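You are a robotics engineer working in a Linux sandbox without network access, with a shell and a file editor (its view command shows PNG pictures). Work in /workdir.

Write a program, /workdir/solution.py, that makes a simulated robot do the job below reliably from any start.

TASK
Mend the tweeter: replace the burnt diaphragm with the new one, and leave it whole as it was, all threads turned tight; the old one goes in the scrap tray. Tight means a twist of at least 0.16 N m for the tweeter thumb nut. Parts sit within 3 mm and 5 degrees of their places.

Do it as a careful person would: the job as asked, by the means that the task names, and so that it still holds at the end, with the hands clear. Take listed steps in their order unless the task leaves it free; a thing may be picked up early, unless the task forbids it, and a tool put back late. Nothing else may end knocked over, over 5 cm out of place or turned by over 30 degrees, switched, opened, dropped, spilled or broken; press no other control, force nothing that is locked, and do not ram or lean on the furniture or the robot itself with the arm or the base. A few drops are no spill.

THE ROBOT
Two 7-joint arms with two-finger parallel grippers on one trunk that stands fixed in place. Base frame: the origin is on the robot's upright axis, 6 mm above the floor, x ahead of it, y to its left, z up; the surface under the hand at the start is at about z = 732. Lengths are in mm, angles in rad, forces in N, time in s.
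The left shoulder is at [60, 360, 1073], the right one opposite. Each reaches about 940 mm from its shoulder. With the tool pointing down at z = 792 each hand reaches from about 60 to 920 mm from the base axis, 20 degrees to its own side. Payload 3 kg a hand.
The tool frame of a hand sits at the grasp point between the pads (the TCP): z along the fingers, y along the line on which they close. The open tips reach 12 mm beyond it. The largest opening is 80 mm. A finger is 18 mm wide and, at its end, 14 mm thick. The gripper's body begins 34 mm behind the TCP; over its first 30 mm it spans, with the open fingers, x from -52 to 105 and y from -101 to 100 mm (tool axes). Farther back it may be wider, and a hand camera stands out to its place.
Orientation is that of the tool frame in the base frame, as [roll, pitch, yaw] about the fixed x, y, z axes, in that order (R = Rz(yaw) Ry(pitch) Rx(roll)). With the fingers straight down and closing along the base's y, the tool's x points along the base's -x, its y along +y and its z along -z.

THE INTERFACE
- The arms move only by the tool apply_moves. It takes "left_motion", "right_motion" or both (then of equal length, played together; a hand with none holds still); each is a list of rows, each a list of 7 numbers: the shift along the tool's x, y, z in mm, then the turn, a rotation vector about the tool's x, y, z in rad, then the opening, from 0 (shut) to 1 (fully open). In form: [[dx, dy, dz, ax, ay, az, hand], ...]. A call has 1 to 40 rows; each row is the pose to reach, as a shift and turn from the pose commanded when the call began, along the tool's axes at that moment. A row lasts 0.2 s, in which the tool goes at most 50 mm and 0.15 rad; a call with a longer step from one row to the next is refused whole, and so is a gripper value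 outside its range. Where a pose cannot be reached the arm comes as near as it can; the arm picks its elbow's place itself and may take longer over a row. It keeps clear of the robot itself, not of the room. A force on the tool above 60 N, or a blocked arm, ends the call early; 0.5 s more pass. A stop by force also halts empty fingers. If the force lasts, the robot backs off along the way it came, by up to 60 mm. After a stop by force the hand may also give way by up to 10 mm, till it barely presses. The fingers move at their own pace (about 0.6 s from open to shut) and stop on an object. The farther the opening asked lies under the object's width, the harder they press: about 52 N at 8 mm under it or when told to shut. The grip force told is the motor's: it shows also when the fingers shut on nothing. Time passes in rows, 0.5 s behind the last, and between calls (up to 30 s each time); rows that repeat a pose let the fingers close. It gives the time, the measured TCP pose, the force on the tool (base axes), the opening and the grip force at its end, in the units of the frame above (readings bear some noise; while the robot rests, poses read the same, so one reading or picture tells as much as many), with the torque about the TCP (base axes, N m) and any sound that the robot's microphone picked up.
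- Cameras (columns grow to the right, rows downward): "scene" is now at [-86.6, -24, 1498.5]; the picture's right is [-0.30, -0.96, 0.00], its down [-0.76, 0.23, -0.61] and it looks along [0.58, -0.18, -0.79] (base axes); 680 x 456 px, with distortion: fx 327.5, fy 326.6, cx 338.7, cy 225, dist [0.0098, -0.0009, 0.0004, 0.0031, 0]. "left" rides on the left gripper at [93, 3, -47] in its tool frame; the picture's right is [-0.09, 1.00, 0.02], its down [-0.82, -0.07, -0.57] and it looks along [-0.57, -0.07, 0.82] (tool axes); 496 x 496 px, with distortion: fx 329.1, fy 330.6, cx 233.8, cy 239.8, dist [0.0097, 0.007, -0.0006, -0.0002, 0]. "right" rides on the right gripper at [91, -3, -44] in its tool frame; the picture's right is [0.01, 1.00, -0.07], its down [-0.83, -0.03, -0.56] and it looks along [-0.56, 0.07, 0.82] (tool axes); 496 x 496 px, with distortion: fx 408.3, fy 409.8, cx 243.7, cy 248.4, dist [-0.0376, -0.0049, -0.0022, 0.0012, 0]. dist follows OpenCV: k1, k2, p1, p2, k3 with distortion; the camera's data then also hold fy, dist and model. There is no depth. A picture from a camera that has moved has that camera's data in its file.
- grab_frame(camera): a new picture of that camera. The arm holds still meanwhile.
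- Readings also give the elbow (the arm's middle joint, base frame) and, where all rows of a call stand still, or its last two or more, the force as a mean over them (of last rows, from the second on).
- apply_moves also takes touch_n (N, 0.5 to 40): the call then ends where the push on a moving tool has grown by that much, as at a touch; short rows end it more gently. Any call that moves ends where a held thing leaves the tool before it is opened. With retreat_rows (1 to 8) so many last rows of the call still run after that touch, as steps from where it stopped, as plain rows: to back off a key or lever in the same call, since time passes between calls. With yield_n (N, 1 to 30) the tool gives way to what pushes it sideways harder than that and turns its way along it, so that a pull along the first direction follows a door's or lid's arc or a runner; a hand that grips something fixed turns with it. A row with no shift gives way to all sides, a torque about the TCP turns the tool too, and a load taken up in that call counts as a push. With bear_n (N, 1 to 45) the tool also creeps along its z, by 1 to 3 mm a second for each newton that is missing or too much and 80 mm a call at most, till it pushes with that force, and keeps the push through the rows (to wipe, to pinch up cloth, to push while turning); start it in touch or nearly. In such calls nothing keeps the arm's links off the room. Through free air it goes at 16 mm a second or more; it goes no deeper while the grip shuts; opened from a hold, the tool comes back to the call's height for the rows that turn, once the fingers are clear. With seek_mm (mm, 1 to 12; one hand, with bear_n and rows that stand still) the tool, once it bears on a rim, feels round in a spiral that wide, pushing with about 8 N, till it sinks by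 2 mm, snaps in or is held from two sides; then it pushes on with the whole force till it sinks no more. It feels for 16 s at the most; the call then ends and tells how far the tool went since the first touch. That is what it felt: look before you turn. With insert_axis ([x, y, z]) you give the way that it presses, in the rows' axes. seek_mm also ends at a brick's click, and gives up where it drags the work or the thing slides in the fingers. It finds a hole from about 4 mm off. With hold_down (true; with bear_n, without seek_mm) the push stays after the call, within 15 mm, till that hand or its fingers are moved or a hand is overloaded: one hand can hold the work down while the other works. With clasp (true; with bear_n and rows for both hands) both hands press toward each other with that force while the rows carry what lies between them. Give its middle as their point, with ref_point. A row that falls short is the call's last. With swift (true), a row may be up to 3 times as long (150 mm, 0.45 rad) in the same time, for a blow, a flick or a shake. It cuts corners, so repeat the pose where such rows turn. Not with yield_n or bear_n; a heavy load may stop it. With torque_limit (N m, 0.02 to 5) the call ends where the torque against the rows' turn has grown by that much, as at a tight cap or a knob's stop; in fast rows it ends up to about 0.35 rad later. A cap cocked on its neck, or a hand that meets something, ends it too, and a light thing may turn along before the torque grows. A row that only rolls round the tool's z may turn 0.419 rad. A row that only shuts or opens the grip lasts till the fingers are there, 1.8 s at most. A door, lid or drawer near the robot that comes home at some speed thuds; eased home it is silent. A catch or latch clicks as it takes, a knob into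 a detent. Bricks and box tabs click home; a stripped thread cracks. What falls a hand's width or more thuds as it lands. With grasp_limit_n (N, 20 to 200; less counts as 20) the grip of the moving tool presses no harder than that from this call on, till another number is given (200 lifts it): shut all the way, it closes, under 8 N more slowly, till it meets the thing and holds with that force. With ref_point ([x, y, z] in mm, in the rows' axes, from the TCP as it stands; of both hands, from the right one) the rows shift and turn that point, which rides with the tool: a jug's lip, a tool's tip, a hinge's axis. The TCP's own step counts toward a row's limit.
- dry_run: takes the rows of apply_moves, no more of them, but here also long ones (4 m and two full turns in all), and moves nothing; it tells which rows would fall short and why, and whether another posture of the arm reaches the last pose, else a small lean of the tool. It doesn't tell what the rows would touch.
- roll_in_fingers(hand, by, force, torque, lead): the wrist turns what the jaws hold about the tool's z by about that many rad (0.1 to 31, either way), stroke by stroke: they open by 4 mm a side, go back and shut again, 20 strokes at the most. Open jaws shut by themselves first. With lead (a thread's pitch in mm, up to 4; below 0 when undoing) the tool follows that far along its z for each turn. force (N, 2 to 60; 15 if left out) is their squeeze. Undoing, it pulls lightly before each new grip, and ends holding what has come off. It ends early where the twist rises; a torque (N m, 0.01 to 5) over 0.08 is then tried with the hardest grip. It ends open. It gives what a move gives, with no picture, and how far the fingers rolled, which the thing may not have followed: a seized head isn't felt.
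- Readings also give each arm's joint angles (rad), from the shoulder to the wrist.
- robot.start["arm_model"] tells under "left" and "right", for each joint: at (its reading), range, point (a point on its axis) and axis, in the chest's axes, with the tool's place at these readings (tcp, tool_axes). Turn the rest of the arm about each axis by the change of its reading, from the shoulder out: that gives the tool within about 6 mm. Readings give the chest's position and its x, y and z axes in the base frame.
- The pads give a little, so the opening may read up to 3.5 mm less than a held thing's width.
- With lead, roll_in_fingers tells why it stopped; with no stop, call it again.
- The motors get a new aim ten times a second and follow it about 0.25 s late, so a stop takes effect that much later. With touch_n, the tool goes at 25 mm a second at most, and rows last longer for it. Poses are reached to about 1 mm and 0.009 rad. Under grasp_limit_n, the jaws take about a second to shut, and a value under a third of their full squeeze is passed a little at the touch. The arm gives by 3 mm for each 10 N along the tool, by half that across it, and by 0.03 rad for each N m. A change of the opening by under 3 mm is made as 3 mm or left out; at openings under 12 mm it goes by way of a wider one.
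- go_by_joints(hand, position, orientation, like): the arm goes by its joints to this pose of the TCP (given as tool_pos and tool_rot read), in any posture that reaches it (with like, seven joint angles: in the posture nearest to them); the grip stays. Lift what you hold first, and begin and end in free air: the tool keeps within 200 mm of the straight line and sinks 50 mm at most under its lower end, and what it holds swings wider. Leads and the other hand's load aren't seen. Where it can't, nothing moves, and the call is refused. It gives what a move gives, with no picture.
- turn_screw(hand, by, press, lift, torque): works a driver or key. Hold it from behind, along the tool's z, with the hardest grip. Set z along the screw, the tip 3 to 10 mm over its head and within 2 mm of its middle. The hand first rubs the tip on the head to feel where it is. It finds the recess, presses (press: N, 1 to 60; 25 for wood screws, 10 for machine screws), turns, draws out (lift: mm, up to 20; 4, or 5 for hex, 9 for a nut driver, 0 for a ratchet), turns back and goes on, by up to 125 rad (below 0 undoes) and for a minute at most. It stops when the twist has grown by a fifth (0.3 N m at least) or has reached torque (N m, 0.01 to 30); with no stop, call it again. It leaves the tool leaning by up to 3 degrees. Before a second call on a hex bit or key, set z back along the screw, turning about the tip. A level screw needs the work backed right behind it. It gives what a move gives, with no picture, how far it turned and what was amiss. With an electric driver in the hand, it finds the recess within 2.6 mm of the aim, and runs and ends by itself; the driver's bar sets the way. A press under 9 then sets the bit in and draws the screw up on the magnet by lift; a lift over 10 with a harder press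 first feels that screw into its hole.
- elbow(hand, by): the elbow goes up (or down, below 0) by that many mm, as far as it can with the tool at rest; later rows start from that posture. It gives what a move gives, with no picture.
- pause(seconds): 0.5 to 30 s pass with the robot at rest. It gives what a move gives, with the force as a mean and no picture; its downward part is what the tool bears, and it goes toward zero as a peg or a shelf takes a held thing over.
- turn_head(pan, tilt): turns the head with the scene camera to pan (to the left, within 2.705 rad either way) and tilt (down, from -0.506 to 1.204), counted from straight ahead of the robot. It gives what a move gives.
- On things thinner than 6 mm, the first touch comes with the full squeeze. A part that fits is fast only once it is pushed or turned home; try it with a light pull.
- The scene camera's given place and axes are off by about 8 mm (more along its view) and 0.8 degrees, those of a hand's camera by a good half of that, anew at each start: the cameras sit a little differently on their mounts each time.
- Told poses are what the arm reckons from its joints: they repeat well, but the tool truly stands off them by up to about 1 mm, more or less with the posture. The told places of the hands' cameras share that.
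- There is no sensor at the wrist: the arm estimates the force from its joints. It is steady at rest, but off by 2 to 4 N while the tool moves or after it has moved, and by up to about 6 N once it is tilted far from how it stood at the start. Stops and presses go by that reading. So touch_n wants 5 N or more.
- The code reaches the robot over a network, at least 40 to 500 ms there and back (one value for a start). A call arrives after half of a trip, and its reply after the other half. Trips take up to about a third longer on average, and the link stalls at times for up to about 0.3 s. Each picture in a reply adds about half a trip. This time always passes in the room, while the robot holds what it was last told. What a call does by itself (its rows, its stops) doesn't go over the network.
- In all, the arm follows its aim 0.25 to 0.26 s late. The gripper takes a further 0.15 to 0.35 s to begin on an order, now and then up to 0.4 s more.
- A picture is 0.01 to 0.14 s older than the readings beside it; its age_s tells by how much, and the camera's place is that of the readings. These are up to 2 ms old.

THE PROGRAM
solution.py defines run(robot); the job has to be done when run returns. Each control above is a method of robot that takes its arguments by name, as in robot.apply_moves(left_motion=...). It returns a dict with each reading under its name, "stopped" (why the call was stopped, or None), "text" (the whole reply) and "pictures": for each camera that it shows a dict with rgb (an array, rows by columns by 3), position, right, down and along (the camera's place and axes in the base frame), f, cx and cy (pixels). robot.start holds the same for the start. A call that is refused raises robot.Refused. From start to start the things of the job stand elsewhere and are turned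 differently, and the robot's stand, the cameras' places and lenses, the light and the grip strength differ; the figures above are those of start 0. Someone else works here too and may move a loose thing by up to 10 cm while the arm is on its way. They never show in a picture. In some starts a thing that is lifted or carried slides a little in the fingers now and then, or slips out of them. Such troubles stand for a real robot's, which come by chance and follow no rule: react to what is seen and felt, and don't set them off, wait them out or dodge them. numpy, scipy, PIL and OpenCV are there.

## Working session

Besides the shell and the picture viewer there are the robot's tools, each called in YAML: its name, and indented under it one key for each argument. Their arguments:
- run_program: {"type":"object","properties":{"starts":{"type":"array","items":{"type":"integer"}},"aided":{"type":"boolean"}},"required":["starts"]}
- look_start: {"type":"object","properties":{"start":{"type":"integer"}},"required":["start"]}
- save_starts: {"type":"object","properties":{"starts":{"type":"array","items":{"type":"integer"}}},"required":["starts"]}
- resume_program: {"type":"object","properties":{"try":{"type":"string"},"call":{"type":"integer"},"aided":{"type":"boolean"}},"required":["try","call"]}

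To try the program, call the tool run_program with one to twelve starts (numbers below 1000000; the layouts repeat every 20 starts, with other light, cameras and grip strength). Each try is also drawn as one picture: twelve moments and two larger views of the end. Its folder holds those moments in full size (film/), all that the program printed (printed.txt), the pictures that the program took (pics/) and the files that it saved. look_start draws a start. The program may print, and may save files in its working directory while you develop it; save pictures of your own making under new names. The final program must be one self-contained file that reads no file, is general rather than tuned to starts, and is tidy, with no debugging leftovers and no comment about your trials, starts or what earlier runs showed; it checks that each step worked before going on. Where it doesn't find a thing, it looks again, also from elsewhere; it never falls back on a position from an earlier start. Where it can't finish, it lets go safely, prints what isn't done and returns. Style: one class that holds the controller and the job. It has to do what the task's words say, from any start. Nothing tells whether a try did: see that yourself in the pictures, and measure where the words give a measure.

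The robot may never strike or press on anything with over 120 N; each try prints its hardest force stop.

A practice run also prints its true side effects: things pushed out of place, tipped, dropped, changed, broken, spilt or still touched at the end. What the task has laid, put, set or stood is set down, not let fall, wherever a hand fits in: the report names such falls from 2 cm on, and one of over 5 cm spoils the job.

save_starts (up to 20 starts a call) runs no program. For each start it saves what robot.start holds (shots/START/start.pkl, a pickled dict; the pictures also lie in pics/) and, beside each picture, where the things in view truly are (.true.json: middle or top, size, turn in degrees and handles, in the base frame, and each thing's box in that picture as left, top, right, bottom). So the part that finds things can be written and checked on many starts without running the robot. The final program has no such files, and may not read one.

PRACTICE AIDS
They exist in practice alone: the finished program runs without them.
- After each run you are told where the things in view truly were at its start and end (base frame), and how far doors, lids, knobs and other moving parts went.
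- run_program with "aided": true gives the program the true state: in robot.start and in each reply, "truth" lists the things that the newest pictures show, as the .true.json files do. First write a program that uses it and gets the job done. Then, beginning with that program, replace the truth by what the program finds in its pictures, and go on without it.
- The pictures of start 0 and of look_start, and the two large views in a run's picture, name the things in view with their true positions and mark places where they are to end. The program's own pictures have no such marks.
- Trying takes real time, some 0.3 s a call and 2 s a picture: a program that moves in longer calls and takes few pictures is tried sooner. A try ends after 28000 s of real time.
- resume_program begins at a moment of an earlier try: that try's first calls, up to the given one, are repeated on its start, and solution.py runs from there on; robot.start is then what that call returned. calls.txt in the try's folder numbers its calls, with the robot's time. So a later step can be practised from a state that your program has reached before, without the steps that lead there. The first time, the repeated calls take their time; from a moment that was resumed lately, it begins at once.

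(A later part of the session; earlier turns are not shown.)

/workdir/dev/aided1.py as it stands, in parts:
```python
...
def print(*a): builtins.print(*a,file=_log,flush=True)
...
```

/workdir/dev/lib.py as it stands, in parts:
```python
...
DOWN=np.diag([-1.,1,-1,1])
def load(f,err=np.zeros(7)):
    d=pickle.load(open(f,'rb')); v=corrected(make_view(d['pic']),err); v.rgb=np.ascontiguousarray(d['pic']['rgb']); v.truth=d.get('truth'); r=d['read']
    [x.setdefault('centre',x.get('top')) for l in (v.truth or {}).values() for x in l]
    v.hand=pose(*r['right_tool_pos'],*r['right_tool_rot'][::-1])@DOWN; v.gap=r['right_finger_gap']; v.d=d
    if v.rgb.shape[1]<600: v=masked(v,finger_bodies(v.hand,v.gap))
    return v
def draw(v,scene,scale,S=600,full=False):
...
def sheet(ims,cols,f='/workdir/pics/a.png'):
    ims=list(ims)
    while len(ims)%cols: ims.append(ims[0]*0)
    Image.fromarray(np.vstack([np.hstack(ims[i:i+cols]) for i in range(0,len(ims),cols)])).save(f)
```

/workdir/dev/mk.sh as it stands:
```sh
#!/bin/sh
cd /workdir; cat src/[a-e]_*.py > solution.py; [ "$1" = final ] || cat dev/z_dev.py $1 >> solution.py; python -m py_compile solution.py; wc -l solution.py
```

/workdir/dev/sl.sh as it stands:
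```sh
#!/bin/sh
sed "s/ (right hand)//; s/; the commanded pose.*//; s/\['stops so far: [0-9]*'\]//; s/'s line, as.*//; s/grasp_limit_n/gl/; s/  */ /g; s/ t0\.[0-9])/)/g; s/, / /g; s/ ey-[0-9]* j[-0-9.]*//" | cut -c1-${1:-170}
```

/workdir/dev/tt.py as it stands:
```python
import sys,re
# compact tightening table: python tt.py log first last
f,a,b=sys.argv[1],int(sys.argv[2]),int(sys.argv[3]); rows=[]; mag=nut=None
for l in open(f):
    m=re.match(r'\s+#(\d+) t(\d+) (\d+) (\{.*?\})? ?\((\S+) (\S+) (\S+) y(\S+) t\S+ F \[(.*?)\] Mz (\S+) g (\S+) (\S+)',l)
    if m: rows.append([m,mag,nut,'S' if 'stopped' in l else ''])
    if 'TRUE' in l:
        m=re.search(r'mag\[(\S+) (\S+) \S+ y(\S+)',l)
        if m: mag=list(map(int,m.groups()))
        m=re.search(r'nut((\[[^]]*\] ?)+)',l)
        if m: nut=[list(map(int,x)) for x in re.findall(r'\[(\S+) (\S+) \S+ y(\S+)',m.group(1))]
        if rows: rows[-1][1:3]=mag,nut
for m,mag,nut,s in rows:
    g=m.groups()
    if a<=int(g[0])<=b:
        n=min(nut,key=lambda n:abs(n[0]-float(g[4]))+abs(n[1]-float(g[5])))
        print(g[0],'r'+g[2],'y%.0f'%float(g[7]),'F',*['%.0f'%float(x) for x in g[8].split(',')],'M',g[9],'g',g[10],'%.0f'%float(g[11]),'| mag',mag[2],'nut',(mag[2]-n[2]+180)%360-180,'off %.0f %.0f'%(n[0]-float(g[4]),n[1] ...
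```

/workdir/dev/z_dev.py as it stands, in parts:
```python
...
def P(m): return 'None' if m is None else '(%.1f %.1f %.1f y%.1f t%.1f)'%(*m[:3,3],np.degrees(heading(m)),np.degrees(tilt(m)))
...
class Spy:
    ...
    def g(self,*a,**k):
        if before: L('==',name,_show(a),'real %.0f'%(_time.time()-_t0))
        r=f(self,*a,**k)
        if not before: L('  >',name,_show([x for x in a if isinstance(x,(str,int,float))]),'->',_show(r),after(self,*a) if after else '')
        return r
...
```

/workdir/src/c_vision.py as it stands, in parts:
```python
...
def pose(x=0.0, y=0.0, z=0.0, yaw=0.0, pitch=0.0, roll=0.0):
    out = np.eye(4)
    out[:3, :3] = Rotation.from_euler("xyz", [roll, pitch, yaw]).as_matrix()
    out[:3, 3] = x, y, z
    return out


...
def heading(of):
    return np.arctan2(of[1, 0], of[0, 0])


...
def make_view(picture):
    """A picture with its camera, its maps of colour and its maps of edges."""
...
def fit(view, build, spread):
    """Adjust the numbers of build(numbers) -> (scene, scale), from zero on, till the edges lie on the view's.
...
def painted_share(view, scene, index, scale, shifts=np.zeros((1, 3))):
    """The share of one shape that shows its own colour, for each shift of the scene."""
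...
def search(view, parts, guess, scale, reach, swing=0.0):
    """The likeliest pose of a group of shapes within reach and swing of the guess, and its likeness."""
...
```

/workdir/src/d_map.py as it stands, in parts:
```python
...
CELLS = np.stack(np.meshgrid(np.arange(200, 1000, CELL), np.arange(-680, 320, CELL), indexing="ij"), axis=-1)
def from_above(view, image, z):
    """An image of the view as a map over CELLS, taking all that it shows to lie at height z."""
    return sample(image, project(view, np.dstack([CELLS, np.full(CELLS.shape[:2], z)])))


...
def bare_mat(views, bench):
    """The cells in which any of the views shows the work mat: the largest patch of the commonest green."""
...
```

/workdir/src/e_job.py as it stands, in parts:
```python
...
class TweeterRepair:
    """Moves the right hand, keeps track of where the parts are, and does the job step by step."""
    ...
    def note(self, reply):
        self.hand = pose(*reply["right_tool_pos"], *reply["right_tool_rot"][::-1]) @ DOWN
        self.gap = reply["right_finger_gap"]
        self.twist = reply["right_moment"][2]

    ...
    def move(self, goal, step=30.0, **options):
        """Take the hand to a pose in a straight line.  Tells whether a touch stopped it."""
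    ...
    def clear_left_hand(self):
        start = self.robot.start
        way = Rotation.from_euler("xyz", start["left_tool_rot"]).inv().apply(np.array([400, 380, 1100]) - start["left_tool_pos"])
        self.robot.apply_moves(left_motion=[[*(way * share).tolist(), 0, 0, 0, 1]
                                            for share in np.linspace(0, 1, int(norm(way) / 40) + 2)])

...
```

```bash
cd /workdir && grep -n "screw_on\|SETBACK" runs/011_start66/log.txt | head -20; python dev/tt.py runs/011_start66/log.txt 215 314; cat runs/011_start66/printed.txt | tail -5; ls runs/011_start66 | grep -v x_
```

```text
368:== screw_on [first nut] real 487
546:== screw_on [second nut] real 724
215 r1 y164 F 1 1 0 M -0.22 g 22.7 17 | mag -25 nut -83 off 0 -0 
217 r1 y146 F 2 1 0 M -0.22 g 22.7 17 | mag -25 nut -65 off 0 -1 
219 r1 y128 F 4 4 -0 M 0.04 g 22.7 17 | mag -25 nut -47 off 0 -1 
221 r1 y109 F 4 2 2 M -0.23 g 22.7 17 | mag -25 nut -28 off -0 -1 
223 r7 y-159 F 1 -1 1 M -0.12 g 22.3 45 | mag -25 nut -28 off 0 0 
224 r2 y-159 F -3 -4 13 M -0.12 g 22.3 45 | mag -25 nut -28 off 0 -0 
225 r5 y-172 F -3 -4 13 M -0.14 g 22.3 44 | mag -25 nut -16 off 0 -0 
226 r1 y-172 F 1 -1 1 M -0.16 g 22.3 45 | mag -25 nut -16 off 0 -0 
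228 r2 y-172 F 1 -0 0 M -0.16 g 29.3 0 | mag -25 nut -16 off -0 -0 
229 r4 y-160 F 4 0 1 M -0.12 g 23.2 18 | mag -25 nut -16 off -1 -0 
230 r1 y-178 F 4 -1 0 M -0.19 g 23.2 18 | mag -25 nut 2 off -1 -0 
232 r1 y164 F 4 1 1 M -0.13 g 23.2 16 | mag -25 nut 21 off -0 -0 
234 r1 y145 F 3 0 1 M -0.1 g 23.2 18 | mag -25 nut 39 off -0 -0 
236 r1 y127 F 5 -0 0 M -0.07 g 23.2 18 | mag -25 nut 57 off -0 -0 
238 r1 y108 F 6 -0 -0 M -0.08 g 23.2 18 | mag -25 nut 76 off -0 -0 
240 r7 y-159 F 2 -1 1 M -0.1 g 22.9 45 | mag -25 nut 76 off 0 0 
241 r2 y-159 F -3 -4 13 M -0.05 g 22.9 45 | mag -25 nut 76 off 0 0 
242 r5 y-172 F -2 -4 12 M -0.18 g 22.9 45 | mag -25 nut 89 off 0 -0 
243 r1 y-172 F 2 -1 1 M -0.19 g 22.9 45 | mag -25 nut 89 off 0 -0 
245 r2 y-172 F 2 -0 1 M -0.18 g 29.9 0 | mag -25 nut 89 off 0 -0 
246 r4 y-160 F 0 -0 1 M -0.24 g 22.7 18 | mag -25 nut 89 off -0 -0 
247 r1 y-178 F 2 1 1 M -0.21 g 22.7 18 | mag -25 nut 107 off -0 -0 
249 r1 y164 F 3 -0 1 M 0.0 g 23.0 19 | mag -25 nut 122 off 0 -1 
251 r1 y145 F 2 2 0 M -0.17 g 23.0 20 | mag -25 nut 122 off 0 -1 
253 r1 y127 F 3 1 1 M -0.03 g 23.2 20 | mag -25 nut 122 off -0 -1 
255 r1 y108 F 4 3 0 M -0.21 g 22.7 17 | mag -25 nut 122 off -0 -1 
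257 r7 y-159 F 2 -0 1 M 0.06 g 22.3 46 | mag -25 nut 122 off 1 -0 
258 r2 y-159 F -2 -4 13 M -0.07 g 22.3 45 | mag -25 nut 122 off 1 -0 
259 r5 y-171 F 1 -3 12 M 0.22 g 22.5 45 | mag -25 nut 128 off 0 -0 
260 r1 y-172 F 5 0 1 M 0.12 g 22.5 45 | mag -25 nut 128 off -1 -0 
262 r2 y-172 F 2 0 1 M -0.17 g 29.5 0 | mag -25 nut 128 off -1 -0 
263 r5 y-172 F 2 -0 0 M -0.21 g 37.4 0 | mag -25 nut 128 off -0 -0 
264 r6 y-172 F 1 -1 1 M -0.17 g 37.4 0 | mag -25 nut 159 off 0 0 
266 r1 y-172 F 1 -1 1 M -0.16 g 37.4 0 | mag -25 nut 159 off 0 0 
267 r6 y-172 F 2 1 1 M -0.19 g 37.4 0 | mag -25 nut 159 off 0 -1 
269 r6 y-172 F 2 0 1 M -0.15 g 37.4 0 | mag -25 nut 159 off -0 -0 
270 r2 y-172 F 2 0 1 M -0.13 g 22.5 40 | mag -25 nut 159 off -0 -0 
272 r7 y-172 F 2 1 -0 M -0.07 g 22.5 40 | mag -25 nut 159 off -1 0 
273 r5 y-166 F 1 -0 -1 M 0.05 g 22.5 40 | mag -25 nut 153 off -0 -0 
275 r3 y-166 F 1 1 -0 M -0.11 g 22.5 40 | mag -25 nut 153 off -1 0 
277 r3 y-166 F 1 1 -0 M -0.07 g 22.5 40 | mag -25 nut 153 off -0 0 
278 r20 y-166 F -0 1 1 M -0.16 g 22.3 40 | mag -25 nut 153 off -0 0 S
279 r2 y-166 F 0 1 1 M -0.16 g 31.3 0 | mag -25 nut 153 off -0 0 
280 r1 y-166 F 1 1 1 M -0.18 g 31.3 0 | mag -25 nut 153 off -0 0 
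281 r28 y108 F -2 -4 1 M -0.13 g 22.7 17 | mag -25 nut 63 off -0 1 
283 r31 y108 F -2 -5 4 M -0.09 g 22.7 18 | mag -25 nut -28 off -0 1 
285 r31 y109 F 0 -5 3 M -0.03 g 22.7 18 | mag -25 nut -118 off -0 2 
287 r31 y108 F 0 -3 3 M -0.19 g 22.7 17 | mag -25 nut 152 off -0 2 
289 r31 y109 F -4 -3 3 M 0.04 g 22.7 18 | mag -25 nut 62 off 0 1 
291 r31 y109 F -2 -4 2 M 0.06 g 22.7 17 | mag -25 nut -28 off -0 1 
293 r31 y109 F -1 -4 2 M -0.1 g 22.7 16 | mag -25 nut -119 off -0 1 
295 r7 y-159 F 2 -0 1 M -0.04 g 22.9 17 | mag -25 nut -118 off -1 -0 
296 r1 y-178 F 1 -1 2 M -0.09 g 22.7 16 | mag -25 nut -101 off -1 0 
298 r1 y164 F 1 -3 3 M -0.07 g 22.7 17 | mag -25 nut -83 off -1 1 
300 r1 y146 F -1 -2 1 M -0.08 g 22.7 17 | mag -25 nut -66 off -1 1 
302 r1 y128 F -0 -3 1 M 0.17 g 23.2 20 | mag -25 nut -60 off -1 1 
304 r1 y109 F -2 -1 1 M -0.12 g 22.7 17 | mag -25 nut -60 off 0 -0 
306 r7 y-160 F 3 2 2 M -0.01 g 22.3 45 | mag -25 nut -60 off -1 -0 
307 r2 y-160 F -2 -3 15 M -0.08 g 22.3 45 | mag -25 nut -60 off -1 -0 
308 r5 y-172 F 0 -4 12 M 0.37 g 22.5 45 | mag -25 nut -52 off -2 -0 
309 r1 y-172 F 5 1 0 M 0.24 g 22.3 45 | mag -25 nut -52 off -2 -0 
311 r2 y-172 F 2 -1 0 M -0.03 g 29.3 0 | mag -25 nut -52 off -0 -0 
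312 r5 y-172 F 2 0 0 M -0.21 g 29.3 0 | mag -25 nut -52 off -1 0 
313 r16 y64 F 2 -0 0 M -0.05 g 29.3 0 | mag -25 nut -52 off -43 21 
The tweeter is mended.
calls.txt
film
film.png
log.txt
pics
printed.txt
solution.py
```

```bash
cd /workdir && for s in 60 62; do echo == $s; grep -E "^    #[0-9]+ t" runs/011_start$s/log.txt | sed -E 's/^ +#([0-9]+) t[0-9]+ [0-9]+ (\{[^}]*\})? ?\(([-0-9]+)\.[0-9] ([-0-9]+)\.[0-9] ([-0-9]+)\.[0-9] y([-0-9]+)\.[0-9] t([0-9]+).*ey([-0-9]+) j([-0-9.]+).*/\1:\3,\4,\5 y\6 t\7 e\8 j\9/' | awk '{k=$2 $4; if(k!=p) printf "%s | ", $0; p=k}' | cut -c1-1500; echo; done; grep -n -B8 -m1 "SETBACK" runs/011_start64/log.txt | dev/sl.sh; python - <<'E'
import pickle
d=pickle.load(open('/workdir/shots/0/start.pkl','rb'))
m=d['arm_model']['right']
print(m if not isinstance(m,dict) else {k:v for k,v in m.items()})
E
```

```text
== 60
1:519,-359,989 y0 t0 e-360 j0.0 | 3:475,-299,1074 y0 t14 e-354 j0.1 | 5:476,-176,1075 y0 t14 e-338 j0.3 | 7:475,-24,1075 y-0 t14 e-303 j0.6 | 9:494,-23,1001 y0 t0 e-300 j0.7 | 11:515,-7,890 y-17 t23 e-260 j1.7 | 13:595,24,905 y0 t0 e-266 j0.8 | 15:596,-43,905 y22 t14 e-291 j0.3 | 17:556,-53,895 y149 t0 e-356 j-1.7 | 19:583,-83,870 y74 t0 e-333 j-0.5 | 21:583,-84,893 y74 t0 e-335 j-0.6 | 22:607,5,894 y2 t0 e-270 j0.7 | 24:606,6,838 y2 t0 e-264 j0.7 | 26:606,5,806 y2 t0 e-259 j0.8 | 27:606,6,806 y2 t0 e-258 j0.8 | 29:606,6,806 y15 t0 e-263 j0.6 | 33:607,5,808 y94 t0 e-301 j-0.7 | 35:607,5,808 y94 t0 e-300 j-0.7 | 37:607,5,809 y93 t0 e-302 j-0.7 | 41:607,5,811 y93 t0 e-305 j-0.7 | 43:607,5,811 y94 t0 e-306 j-0.7 | 45:606,5,812 y93 t0 e-306 j-0.7 | 47:607,5,812 y94 t0 e-307 j-0.7 | 52:606,5,834 y94 t0 e-309 j-0.7 | 53:606,5,893 y94 t0 e-316 j-0.7 | 54:620,-179,893 y159 t0 e-429 j-2.0 | 55:619,-178,894 y161 t0 e-431 j-2.1 | 56:618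,-178,894 y163 t0 e-431 j-2.1 | 57:616,-177,893 y164 t0 e-430 j-2.1 | 58:614,-175,893 y166 t0 e-430 j-2.1 | 59:616,-175,894 y167 t0 e-430 j-2.1 | 

== 62
1:475,-373,1000 y-0 t0 e-356 j-0.0 | 3:495,-253,1075 y-0 t14 e-344 j0.2 | 5:496,-122,1075 y-0 t14 e-325 j0.4 | 7:495,26,1075 y-0 t14 e-283 j0.7 | 9:350,-80,1000 y-0 t0 e-344 j0.6 | 11:371,-61,891 y-17 t22 e-298 j1.8 | 13:461,-38,905 y0 t0 e-346 j1.0 | 15:448,-103,906 y23 t14 e-383 j0.4 | 17:423,-102,898 y103 t5 e-426 j-0.6 | 19:476,-67,1075 y-0 t14 e-349 j0.6 | 21:474,63,1074 y0 t14 e-326 j1.0 | 23:476,213,1075 y0 t14 e-197 j1.1 | 25:367,-44,1008 y0 t1 e-434 j1.1 | 27:370,-52,1011 y0 t1 e-428 j1.1 | 31:386,-81,1020 y0 t3 e-427 j0.9 | 33:396,-95,1024 y0 t4 e-423 j0.8 | 

326-== take [cover] real 417
327- #157 t348 12 (456.8 -216.0 909.5 y106.4) F [-0.8 1.0 0.9] Mz -0.08 g 52.1 0.1 
328- #158 pic right
329- > see_loose [cover] -> (457.2 -216.0 747.1 y16.4) 
330- #159 t350 1 (457.0 -215.9 909.6 y106.2) F [-1.1 0.1 0.6] Mz -0.09 g 52.1 0.0 
331- #160 t351 5 (457.4 -214.9 819.3 y106.2) F [-1.3 1.0 1.3] Mz -0.01 g 52.1 0.1 
332- #161 pic right
333- > see_loose [cover] -> None 
334:!! SETBACK the cover is no longer where it was
{'at': [0.03229, -0.3927, 0.08395, 2.47837, 0.03648, 1.05366, 0.09128], 'range': [[-2.86234, 2.86234], [-1.72788, 1.72788], [-2.86234, 2.86234], [0.10472, 3.03687], [-2.86234, 2.86234], [-0.57596, 3.12414], [-3.64774, 2.07694]], 'point': [[60.0, -360.0, 0.0], [60.0, -360.0, 0.0], [-60.9, -363.9, 292.0], [14.8, -354.5, 323.4], [387.7, -317.2, 205.7], [387.7, -317.2, 205.7], [475.4, -309.2, 98.8]], 'axis': [[0.0, 0.0, 1.0], [-0.0322, 0.9995, 0.0], [-0.3824, -0.0123, 0.9239], [-0.1096, 0.9935, -0.0321], [0.8662, 0.0796, -0.4933], [-0.0918, 0.9958, -0.0004], [0.0013, -0.0003, -1.0]], 'slides': [False, False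, False, False, False, False, False], 'tcp': [475.6, -309.2, -1.2], 'tool_axes': [[-1.0, -0.0006, -0.0013], [-0.0006, 1.0, -0.0003], [0.0013, -0.0003, -1.0]]}
```

```bash
cd /workdir && cat > dev/x1.py <<'E'

def _x(self):
    r=self.robot.r
    def show(tag,d):
        self.note(d); print(tag,'t%.0f'%d['time_s'],P(self.hand),'e',[int(v) for v in d['right_elbow']],'j',np.round(d['right_joint angles'],1),d['stopped'] or '',[l[:150] for l in d['text'].split('\n') if not l.startswith(('time_s','left_','right_','chest','head pan','right joints','left joints'))] or '')
    def mv(*a): self.move(pose(*a)); show('mv',self.robot.last)
    def el(by):
        try: show('el%d'%by,r.elbow(hand='right',by=by))
        except r.Refused as e: print('refused',e)
    self.clear_left_hand()
    mv(560,-50,920,0); mv(560,-50,920,2.4); el(40); el(-15); el(-15); mv(560,-50,920,0); el(60); el(-20); mv(420,-100,920,0); mv(420,-100,920,1.5); el(60); el(-15)
    d=self.robot.last
    try: show('gbj',r.go_by_joints(hand='right',position=[520,-150,930],orientation=[3.1416,0,3.1416],like=[1.4,0.4,-1.0,2.3,0.4,0.9,0.3]))
    except r.Refused as e: print('refused',e)
    mv(520,-150,930,2.8); mv(620,-300,900,2.8); mv(400,-400,900,0.6); mv(680,-430,900,0.6); mv(700,50,900,0); mv(400,50,900,-0.8); mv(520,-150,930,0)
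TweeterRepair.run=_x
E
dev/mk.sh dev/x1.py; cd dev; cat > t1.py <<'E'
exec(open('lib.py').read())
ims=[]
for f in ['011_start64/x_158','011_start64/x_161']:
    d=pickle.load(open('../runs/%s.pkl'%f,'rb')); st=d['state']; v=load('../runs/%s.pkl'%f,st['lens']); k=st['scale']; g=st['loose']['cover']
    at,_=search(v,{'cover':pose()},g,k,27,np.pi/2)
    n,sh=fit(v,lambda n:([('cover',at@pose(*n))],k),[2,2,0,.05]); at=at@pose(*n)
    print(g[:3,3],at[:3,3],heading(g),heading(at),sh,painted_share(v,[('cover',at)],0,k))
    ims.append(draw(v,[('cover',g)],k,500,True))
sheet(ims,2)
E
python t1.py
```

```text
1099 solution.py
[ 456.71 -215.97  747.08] [ 457.19 -216.02  747.08] 0.28646208110871507 0.2865690503987472 [0.96] [0.52]
[ 457.19 -216.02  747.08] [ 456.96 -216.65  747.08] 0.2865690503987472 0.28632536379813195 [0.83] [0.44]
```

run_program:
  starts: [60]
  aided: true

```text
start 60: the program ran to its end; ended at 41 s after 17 calls; force stops 0; side effects: none; picture: runs/012_start60/film.png
truly, at the start (base frame, mm): horn tweeter magnet middle [576.0, -28.0, 760.0], turned -132.0 degrees; throat cover middle [576.0, -28.0, 792.0], turned -132.0 degrees; new diaphragm middle [364.0, -278.0, 740.0], turned 142.0 degrees; tweeter thumb nut middle [607.0, 6.0, 791.0], turned -151.0 degrees; tweeter thumb nut middle [546.0, -63.0, 791.0], turned -149.0 degrees; scrap top [510.0, -276.0, 736.0], turned 33.0 degrees; scrap tray middle [510.0, -276.0, 743.0], turned 33.0 degrees; yellow plug middle [472.0, 194.0, 738.0], turned -95.0 degrees; yellow patch lead middle [401.0, 261.0, 735.0]; yellow plug middle [507.0, 289.0, 738.0], turned -102.0 degrees; level meter middle [633.0, 237.0, 759.0], turned -100.0 degrees; green plug middle [443.0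, 342.0, 738.0], turned -112.0 degrees
truly, at the end (base frame, mm): horn tweeter magnet middle [576.0, -28.0, 760.0], turned -132.0 degrees; throat cover middle [576.0, -28.0, 792.0], turned -132.0 degrees; new diaphragm middle [364.0, -278.0, 740.0], turned 142.0 degrees; tweeter thumb nut middle [607.0, 6.0, 791.0], turned -151.0 degrees; tweeter thumb nut middle [546.0, -63.0, 791.0], turned -149.0 degrees; scrap top [510.0, -276.0, 736.0], turned 33.0 degrees; scrap tray middle [510.0, -276.0, 743.0], turned 33.0 degrees; green plug middle [443.0, 342.0, 738.0], turned -112.0 degrees; green patch lead middle [372.0, 399.0, 735.0]; green plug middle [476.0, 391.0, 738.0], turned -107.0 degrees; orange plug middle [490.0, 473.0, 739.0], turned -54.0 degrees; yellow patch lead middle [401.0, 261.0, 735.0]; yellow plug middle [507.0, 289.0, 738.0], turned -102.0 degrees; dummy load middle [619.0, 424.0, 759.0], turned -89.0 degrees; yellow plug middle [472.0, 194.0, 738.0], turned -95.0 degrees; blue plug middle [474.0, 606.0, 739.0], turned -75.0 degrees
mv t5 (559.9 -49.9 919.7 y-0.0 t0.2) e [222, -286, 1347] j [ 0.3  0.3  0.3  2.1 -0.1  0.8  0.6]  
mv t10 (560.1 -50.5 920.1 y137.8 t0.3) e [240, -318, 1342] j [-0.   0.4  0.6  2.1 -0.3  0.8 -1.6]  
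el40 t11 (560.3 -50.6 920.2 y137.5 t0.3) e [224, -293, 1346] j [ 0.2  0.3  0.3  2.1 -0.1  0.8 -1.7]  ['right hand out of reach, approached as far as the arm can: row 1']
el-15 t12 (560.1 -50.9 919.7 y137.5 t0.3) e [250, -336, 1337] j [-0.2  0.4  0.8  2.1 -0.4  0.8 -1.6]  
el-15 t13 (560.0 -50.7 919.6 y137.5 t0.3) e [271, -367, 1322] j [-0.4  0.5  1.   2.  -0.6  0.9 -1.5]  
mv t17 (560.5 -49.5 920.3 y-0.3 t0.2) e [238, -313, 1343] j [ 0.   0.4  0.6  2.1 -0.3  0.8  0.7]  
el60 t19 (560.2 -49.2 920.3 y-0.1 t0.3) e [221, -287, 1346] j [ 0.3  0.3  0.3  2.1 -0.1  0.8  0.6]  ['right hand out of reach, approached as far as the arm can: row 1']
el-20 t20 (560.4 -49.4 920.3 y-0.0 t0.1) e [258, -347, 1331] j [-0.2  0.5  0.8  2.  -0.5  0.8  0.9]  
mv t22 (419.8 -100.7 920.3 y-0.1 t0.1) e [95, -295, 1391] j [-0.5 -0.1  1.1  2.6  0.2  0.6  0.5]  
mv t25 (419.9 -99.3 920.0 y86.2 t0.1) e [103, -304, 1391] j [-0.3 -0.1  0.9  2.6  0.1  0.6 -1. ]  
el60 t26 (420.1 -99.3 920.0 y86.0 t0.1) e [103, -304, 1391] j [-0.3 -0.1  0.9  2.6  0.1  0.6 -1. ]  ['right hand out of reach, approached as far as the arm can: row 1']
el-15 t27 (420.3 -99.3 920.8 y86.0 t0.1) e [61, -250, 1379] j [-0.8 -0.3  1.4  2.6  0.4  0.7 -1.2]  
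gbj t32 (519.9 -150.0 929.8 y0.1 t0.0) e [139, -271, 1376] j [ 1.5  0.2 -1.   2.4  0.2  0.7  0.3]  
mv t36 (519.8 -150.1 930.3 y160.3 t0.1) e [150, -294, 1380] j [ 1.1  0.1 -0.7  2.4  0.1  0.7 -2.4]  
mv t38 (620.1 -300.1 899.4 y160.4 t0.2) e [220, -267, 1342] j [ 0.8  0.4 -0.7  2.2  0.4  0.7 -3. ]  
path[first + 1:first + 21]], **options)
               for first in range(0, count, 20))
  File "solution.py", line 433, in <genexpr>
    return any(self.play([inv(path[first]) @ at for at in path[first + 1:first + 21]], **options)
               ~~~~~~~~~^^^^^^^^^^^^^^^^^^^^^^^^^^^^^^^^^^^^^^^^^^^^^^^^^^^^^^^^^^^^^^^^^^^^^^^^^
  File "solution.py", line 414, in play
    raise Setback(f"the arm was stopped: {reply['stopped']}")
<run_path>.Setback: the arm was stopped: stopped in row 14 (right hand): the arm was blocked (forearm on something outside); the commanded pose is now the measured one
```

View /workdir/pics/a.png

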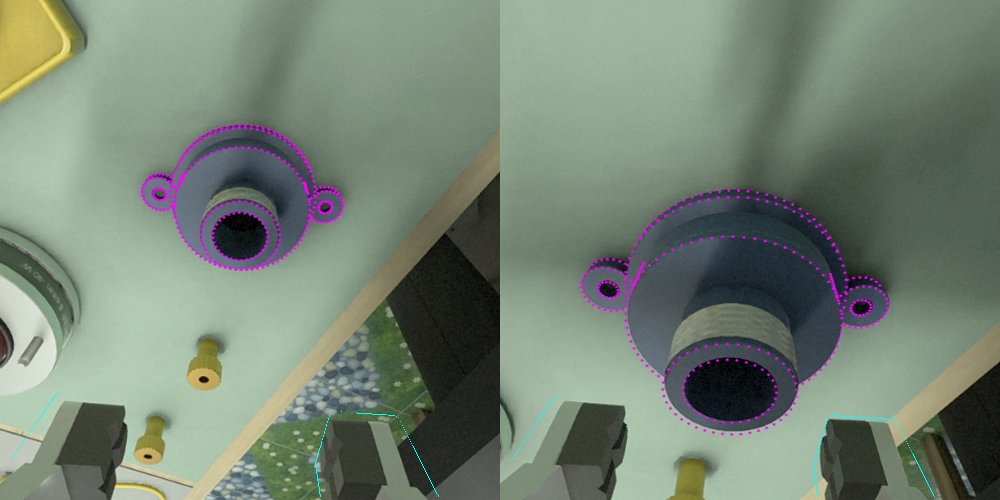

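```bash
cd /workdir && tail -12 runs/012_start60/log.txt | grep "#" | cut -c1-250; grep -h "#1[67] " runs/012_start60/log.txt | cut -c1-250; grep -h -m2 "blocked" runs/011_start6[012]/log.txt | cut -c1-220; ls runs/012_start60/film
```

```text
    #54 t139 10  (620.9 -179.8 893.6 y159.6 t0.4) F [-0.7, -0.6, 0.7] Mz 0.04 g 21.4 37.7 ey-429 j-2.0 stopped in row 10 (right hand): the arm was blocked (forearm on something outside); the commanded pose is now the mea
!! SETBACK the arm was stopped: stopped in row 10 (right hand): the arm was blocked (forearm on something outside); the commanded pose is now the measured one
    #269 t626 12  (575.7 -263.6 918.1 y37.3 t1.5) F [1.3, -2.0, 0.3] Mz 0.03 g 34.0 0.0 ey-432 j-0.1 stopped in row 12 (right hand): the arm was blocked (forearm on something outside); the commanded pose is now the measu
!! SETBACK the arm was stopped: stopped in row 12 (right hand): the arm was blocked (forearm on something outside); the commanded pose is now the measured one
    #17 t26 18  (423.5 -102.2 898.6 y103.3 t5.4) F [0.7, 0.1, 0.6] Mz 0.06 g 80.0 0.1 ey-426 j-0.6 stopped in row 13 (right hand): the arm was blocked (forearm on something outside); the commanded pose is now the measure
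!! SETBACK the arm was stopped: stopped in row 13 (right hand): the arm was blocked (forearm on something outside); the commanded pose is now the measured one
00_0s.png
01_5s.png
02_5s.png
03_11s.png
04_17s.png
05_17s.png
06_25s.png
07_25s.png
08_32s.png
09_38s.png
10_38s.png
11_41s.png
```

View /workdir/runs/012_start60/film.png

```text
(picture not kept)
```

```bash
cd /workdir && grep "^    #" runs/012_start60/log.txt | tail -2 | cut -c1-200; cd dev; cat > t2.py <<'E'
exec(open('lib.py').read())
import json
ims=[]
for s in range(20):
    d=pickle.load(open('../shots/%d/start.pkl'%s,'rb')); p=d['pictures']['scene']; v=make_view(p)
    m=bare_mat([v],735); (c,sz,a)=cv2.minAreaRect(np.float32(CELLS[m])); B=cv2.boxPoints((c,sz,a)); B=B[np.argsort(B[:,1])[:2]]; B=B[np.argsort(B[:,0])]
    sl=(B[1,1]-B[0,1])/(B[1,0]-B[0,0])
    print(s,np.int32(sz),'right edge y@150 %.0f @550 %.0f'%(B[0,1]+sl*(150-B[0,0]),B[0,1]+sl*(550-B[0,0])),end=' | ')
    im=from_above(v,np.float32(p['rgb']),735).astype(np.uint8); e=m^ndimage.binary_erosion(m); im[e]=(255,0,255); im[:,int((-360+680)/4)]=(0,255,255)
    ims.append(np.ascontiguousarray(im[::-1,::-1]))
sheet(ims,5)
E
python t2.py
```

```text
    #8 t38 7  (620.1 -300.1 899.4 y160.4 t0.2) F [0.2, -1.2, 1.0] Mz -0.02 g 79.9 0.0 ey-267 j-3.0  
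    #9 t42 16  (459.0 -373.8 899.7 y67.8 t0.4) F [-0.1, -0.7, 0.9] Mz 0.04 g 79.9 0.0 ey-422 j-1.0 stopped in row 14 (right hand): the arm was blocked (forearm on something outside); the commanded pos
0 [591 578] right edge y@150 -448 @550 -438 | 1 [592 605] right edge y@150 -461 @550 -467 | 2 [616 599] right edge y@150 -453 @550 -419 | 3 [615 614] right edge y@150 -547 @550 -587 | 4 [608 463] right edge y@150 -491 @550 -537 | 5 [611 592] right edge y@150 -503 @550 -482 | 6 [604 560] right edge y@150 -484 @550 -484 | 7 [604 532] right edge y@150 -532 @550 -532 | 8 [585 602] right edge y@150 -468 @550 -449 | 9 [555 581] right edge y@150 -453 @550 -409 | 10 [499 599] right edge y@150 -448 @550 -448 | 11 [588 601] right edge y@150 -547 @550 -535 | 12 [600 591] right edge y@150 -483 @550 -447 | 13 [586 578] right edge y@150 -466 @550 -472 | 14 [596 527] right edge y@150 -555 @550 -588 | 15 [472 596] right edge y@150 -522 @550 -509 | 16 [603 498] right edge y@150 -473 @550 -497 | 17 [606 591] right edge y@150 -512 @550 -469 | 18 [610 541] right edge y@150 -499 @550 -516 | 19 [587 598] right edge y@150 -446 @550 -399 | 
```

View /workdir/pics/a.png

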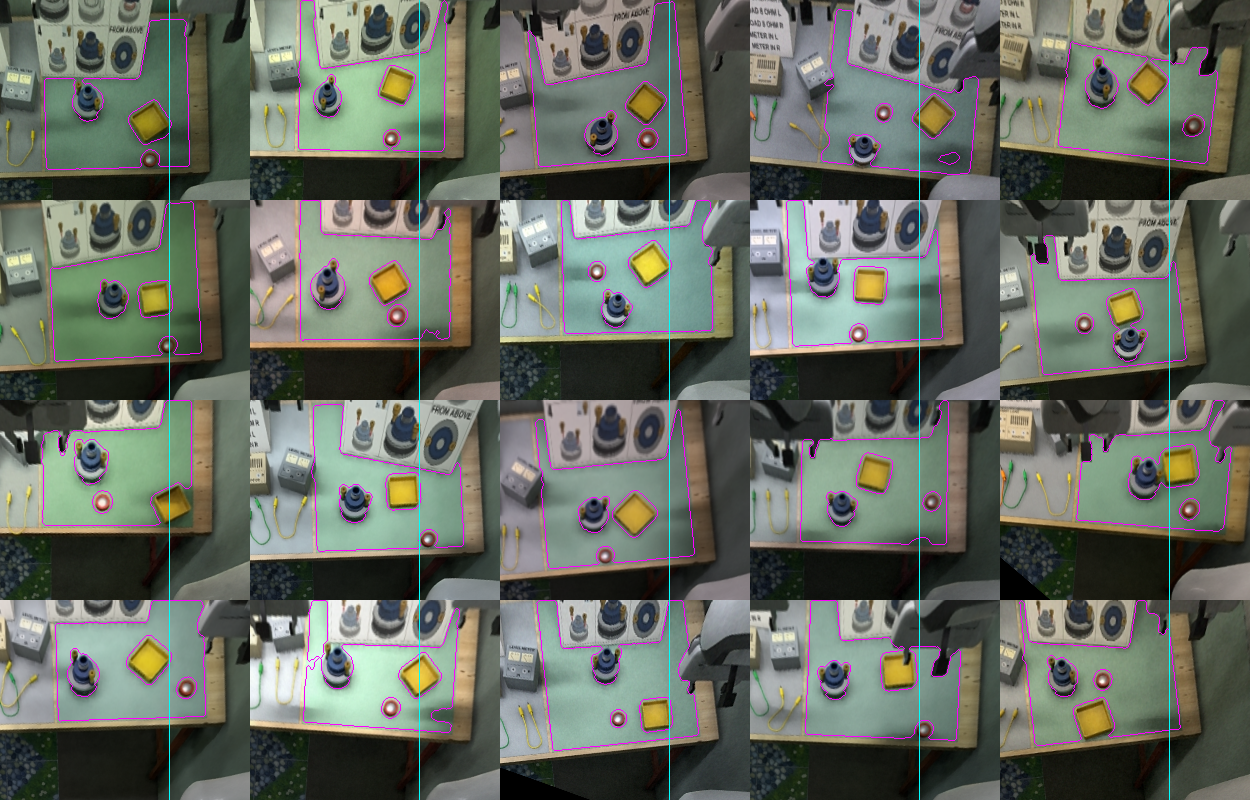

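```bash
cd /workdir/dev; cat > t3.py <<'E'
exec(open('lib.py').read())
for s in sys.argv[1:]:
    last=None; print(s)
    for f in sorted(glob.glob('../runs/%s/x_*.pkl'%s)):
        r=pickle.load(open(f,'rb'))['read']; j=np.array(r['right_joint angles']); p=r['right_tool_pos']
        if last is None or abs(j[0]-last[0])>0.12:
            h=pose(*p,*r['right_tool_rot'][::-1])@DOWN
            print(f[-7:-4],'az%.1f r%d y%.1f j %.2f %.2f %.2f %.1f e%d'%(np.arctan2(p[1]+360,p[0]-60),np.hypot(p[1]+360,p[0]-60),heading(h),*j[:3],j[6],r['right_elbow'][1]),end=' | '); last=j
    print()
E
python t3.py 011_start66 011_start61 011_start62
```

```text
011_start66
002 az0.1 r554 y-0.0 j 0.08 0.02 0.04 0.1 e-350 | 008 az0.6 r601 y-0.0 j 0.34 0.30 0.25 0.6 e-283 | 012 az0.7 r628 y-0.3 j 0.71 0.42 0.00 1.6 e-227 | 014 az0.6 r712 y-0.0 j 0.41 0.70 0.28 0.7 e-235 | 016 az0.6 r666 y0.4 j 0.27 0.71 0.36 0.3 e-261 | 018 az0.6 r633 y2.6 j -0.09 0.62 0.75 -1.7 e-323 | 020 az0.5 r630 y1.3 j 0.09 0.56 0.48 -0.5 e-302 | 034 az0.5 r680 y-2.8 j -0.09 0.93 0.76 -2.5 e-329 | 053 az0.4 r490 y1.0 j -0.24 0.13 0.67 -0.5 e-336 | 062 az0.7 r632 y1.9 j 0.04 0.57 0.69 -0.9 e-298 | 073 az0.7 r632 y-2.8 j -0.10 0.86 0.85 -2.3 e-326 | 094 az0.6 r521 y-3.0 j -0.63 0.51 1.21 -2.2 e-402 | 103 az0.6 r655 y1.1 j 0.05 0.61 0.62 -0.2 e-299 | 122 az0.6 r654 y2.7 j -0.13 0.72 0.85 -1.7 e-329 | 132 az0.3 r615 y1.3 j -0.31 0.50 0.64 -0.8 e-377 | 143 az0.2 r468 y0.8 j -0.43 0.07 0.65 -0.6 e-350 | 146 az0.2 r469 y0.8 j -0.29 0.41 0.43 -0.2 e-384 | 152 az0.6 r655 y2.7 j -0.12 0.72 0.84 -1.7 e-328 | 162 az0.4 r729 y1.1 j 0.01 0.81 0.50 -0.5 e-318 | 173 az0.6 r655 y1.1 j 0.13 0.67 0.53 -0.3 e-286 | 182 az0.4 r489 y1.0 j -0.19 0.12 0.62 -0.5 e-333 | 185 az0.4 r488 y1.0 j -0.06 0.40 0.44 -0.3 e-335 | 199 az0.5 r680 y1.9 j 0.12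 0.80 0.50 -1.1 e-289 | 214 az0.5 r680 y-3.1 j -0.07 0.91 0.73 -2.2 e-325 | 222 az0.5 r681 y1.9 j 0.09 0.82 0.52 -1.1 e-293 | 227 az0.5 r680 y-3.0 j -0.07 0.92 0.74 -2.3 e-326 | 239 az0.5 r681 y1.9 j 0.09 0.82 0.53 -1.0 e-294 | 244 az0.5 r680 y-3.0 j -0.08 0.93 0.75 -2.3 e-328 | 254 az0.5 r680 y2.2 j 0.05 0.84 0.58 -1.3 e-300 | 265 az0.6 r522 y-3.0 j -0.47 0.36 1.04 -2.3 e-364 | 268 az0.6 r522 y-3.0 j -0.24 0.59 0.75 -2.2 e-358 | 276 az0.7 r633 y-2.9 j -0.07 0.76 0.81 -2.3 e-318 | 282 az0.7 r632 y1.9 j 0.17 0.68 0.53 -0.9 e-275 | 297 az0.7 r633 y-3.1 j 0.01 0.78 0.71 -2.1 e-303 | 303 az0.7 r632 y2.2 j 0.13 0.72 0.57 -1.2 e-281 | 310 az0.7 r634 y-3.0 j -0.00 0.80 0.73 -2.2 e-306 | 314 az0.6 r655 y1.1 j 0.20 0.57 0.46 -0.3 e-279 | 
011_start61
002 az0.2 r457 y0.0 j 0.13 -0.18 0.09 0.2 e-349 | 008 az0.7 r563 y-0.0 j 0.34 0.17 0.29 0.6 e-294 | 012 az0.7 r592 y-0.3 j 0.64 0.34 0.09 1.7 e-244 | 014 az0.7 r675 y0.0 j 0.35 0.60 0.36 0.8 e-249 | 016 az0.6 r636 y0.4 j 0.21 0.64 0.43 0.3 e-276 | 018 az0.6 r597 y2.6 j -0.18 0.54 0.82 -1.6 e-338 | 020 az0.5 r607 y1.3 j 0.02 0.52 0.53 -0.5 e-314 | 034 az0.6 r653 y-2.7 j -0.15 0.92 0.81 -2.5 e-343 | 057 az0.3 r652 y3.0 j -0.41 0.73 0.86 -2.3 e-402 | 066 az0.7 r607 y2.0 j -0.02 0.53 0.73 -1.0 e-309 | 077 az0.7 r606 y-2.7 j -0.15 0.84 0.85 -2.4 e-338 | 100 az0.7 r509 y-2.9 j -0.56 0.49 1.21 -2.2 e-386 | 109 az0.6 r630 y1.2 j 0.02 0.56 0.64 -0.3 e-305 | 119 az0.4 r499 y1.2 j -0.29 0.19 0.70 -0.7 e-345 | 128 az0.6 r630 y2.8 j -0.16 0.67 0.86 -1.8 e-337 | 160 az0.6 r630 y2.8 j 0.02 0.76 0.63 -1.8 e-307 | 168 az0.4 r498 y1.2 j -0.16 0.16 0.57 -0.7 e-335 | 174 az0.4 r497 y1.2 j 0.00 0.49 0.35 -0.5 e-330 | 179 az0.6 r630 y1.2 j 0.15 0.62 0.49 -0.3 e-284 | 188 az0.3 r653 y3.0 j -0.36 0.69 0.79 -2.3 e-391 | 204 az0.6 r558 y0.0 j -0.20 0.22 0.86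 0.7 e-323 | 206 az0.1 r528 y0.7 j -0.56 0.27 0.67 -0.4 e-394 | 212 az0.4 r482 y0.0 j -0.38 -0.08 0.72 0.3 e-323 | 214 az0.6 r558 y0.0 j -0.24 0.23 0.90 0.7 e-326 | 216 az0.1 r526 y0.7 j -0.61 0.28 0.73 -0.4 e-398 | 222 az0.6 r558 y-0.0 j -0.32 0.26 1.00 0.7 e-334 | 224 az0.1 r452 y0.7 j -0.63 -0.23 0.76 -0.6 e-306 | 228 az0.6 r557 y0.7 j -0.28 0.31 1.03 0.1 e-330 | 230 az0.1 r526 y0.7 j -0.71 0.31 0.82 -0.4 e-410 | 232 az0.6 r685 y0.1 j 0.04 0.72 0.62 0.7 e-301 | 240 az0.4 r810 y2.2 j 0.19 1.35 0.74 -1.7 e-244 | 242 az0.1 r450 y-0.0 j -0.59 -0.18 0.68 0.0 e-320 | 246 az0.6 r557 y-0.0 j -0.31 0.25 0.99 0.7 e-331 | 248 az0.1 r453 y0.7 j -0.61 -0.22 0.74 -0.6 e-308 | 252 az0.6 r557 y0.7 j -0.26 0.31 1.02 0.1 e-327 | 254 az0.3 r573 y0.9 j -0.54 0.46 0.81 -0.3 e-407 | 256 az0.1 r451 y-0.0 j -0.76 -0.23 0.83 -0.0 e-305 | 260 az0.6 r558 y0.0 j -0.40 0.30 1.10 0.7 e-343 | 262 az0.1 r526 y0.7 j -0.84 0.36 0.95 -0.3 e-432 | 268 az0.6 r558 y0.0 j -0.49 0.37 1.22 0.8 e-357 | 
011_start62
002 az-0.0 r415 y-0.0 j -0.06 -0.30 0.03 -0.0 e-356 | 006 az0.5 r496 y-0.0 j 0.16 -0.02 0.29 0.4 e-325 | 008 az0.7 r582 y-0.0 j 0.31 0.24 0.40 0.7 e-283 | 012 az0.8 r431 y-0.3 j -0.19 -0.04 0.98 1.8 e-298 | 014 az0.7 r514 y0.0 j -0.38 0.32 1.04 1.0 e-346 | 016 az0.6 r465 y0.4 j -0.63 0.38 1.20 0.4 e-383 | 018 az0.6 r445 y1.8 j -0.90 0.48 1.49 -0.6 e-426 | 022 az0.8 r592 y0.0 j -0.22 0.50 1.16 1.0 e-326 | 024 az0.9 r708 y0.0 j 0.39 0.85 0.92 1.1 e-197 | 026 az0.8 r440 y0.0 j -1.30 0.44 2.12 1.1 e-434 | 030 az0.7 r433 y0.0 j -1.51 0.39 2.27 1.0 e-428 | 
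```

```bash
cd /workdir; grep -h "torque" runs/00[5-9]*/log.txt runs/00[5-9]*/printed.txt 2>/dev/null | grep -i "stopped" | head -3 | cut -c1-420; grep -h "#24[4-9] \|#250 " runs/011_start68/log.txt | dev/sl.sh; grep -h "RISE" runs/011_start63/log.txt | awk '{printf "%s ",$NF}' | cut -c1-900; python - <<'E'
import pickle,glob
for s,n in ((63,'300'),(68,'248'),(66,'261'),(66,'310')):
    f=[x for x in sorted(glob.glob('/workdir/runs/011_start%d/x_*.pkl'%s)) if x[-7:-4]>=n][0]
    d=pickle.load(open(f,'rb')); t=d['truth']; print(s,d['state']['scale'],[x['foot_top_z'] for k in ('horn tweeter magnet','throat cover','tweeter thumb nut') for x in t[k]])
E
```

```text
     ['fingers rolled: 0.017', 'strokes: 2', 'stopped: the twist at the wrist rose to the torque asked for']
slow3 t 570.6 p [607.3, 6.1, 807.1] r [-3.138, 0.0, -1.721] F [-1.3, 0.2, -0.1]  M [0.16, -0.11, -0.01] gap 21.4 18.7 STOP stopped in row 3 (right hand): the torque grew by the amount asked; the commanded pose is now the measured one
     ['stopped in row 3 (right hand): the torque grew by the amount asked; the commanded pose is now the measured one']
 #244 t554 7 {'gl': 45} (667.3 -26.5 818.2 y154.1) F [-2.3 -1.7 1.1] Mz 0.14 g 21.5 40.4 
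 #245 t556 2 (667.3 -26.5 818.1 y154.1) F [-4.1 -2.5 9.4] Mz 0.12 g 21.5 40.8 
 #246 t557 5 (668.2 -27.0 817.3 y141.2) F [-3.4 -4.7 8.6] Mz 0.3 g 21.2 38.9 
 #247 t558 1 (668.2 -27.0 817.3 y141.1) F [0.2 -1.9 -0.9] Mz 0.15 g 21.2 38.3 
 #248 pic right
 #249 t562 2 (667.0 -26.0 818.2 y141.1) F [-1.6 -0.4 -1.3] Mz 0.14 g 29.3 0.1 
 #250 t564 4 {'gl': 20} (667.1 -26.3 817.1 y153.9) F [-2.3 -0.8 0.2] Mz 0.04 g 22.0 19.9 
1.78 1.99 2.69 3.34 4.00 4.86 5.43 6.16 6.20 9.84 0.48 1.11 1.82 2.48 3.31 4.02 4.85 5.55 6.14 6.20 9.74 5.79 5.07 4.50 3.75 3.08 2.39 1.59 0.87 0.87 0.87 0.79 0.93 0.67 0.77 0.77 0.92 0.91 0.93 0.78 0.82 0.79 1.02 0.81 0.73 0.80 0.91 0.79 0.93 0.86 0.86 1.00 0.86 0.84 0.99 0.97 0.76 0.92 1.27 
63 1.0181910556752518 [[741.0, 793.0], [775.0, 818.0], [780.0, 808.0], [741.0, 769.0]]
68 1.1164277271408343 [[742.0, 799.0], [779.0, 826.0], [742.0, 773.0], [785.0, 816.0]]
66 1.1710175271044507 [[741.0, 801.0], [780.0, 829.0], [741.0, 773.0], [786.0, 818.0]]
66 1.1710175271044507 [[741.0, 801.0], [780.0, 829.0], [786.0, 818.0], [786.0, 818.0]]
```

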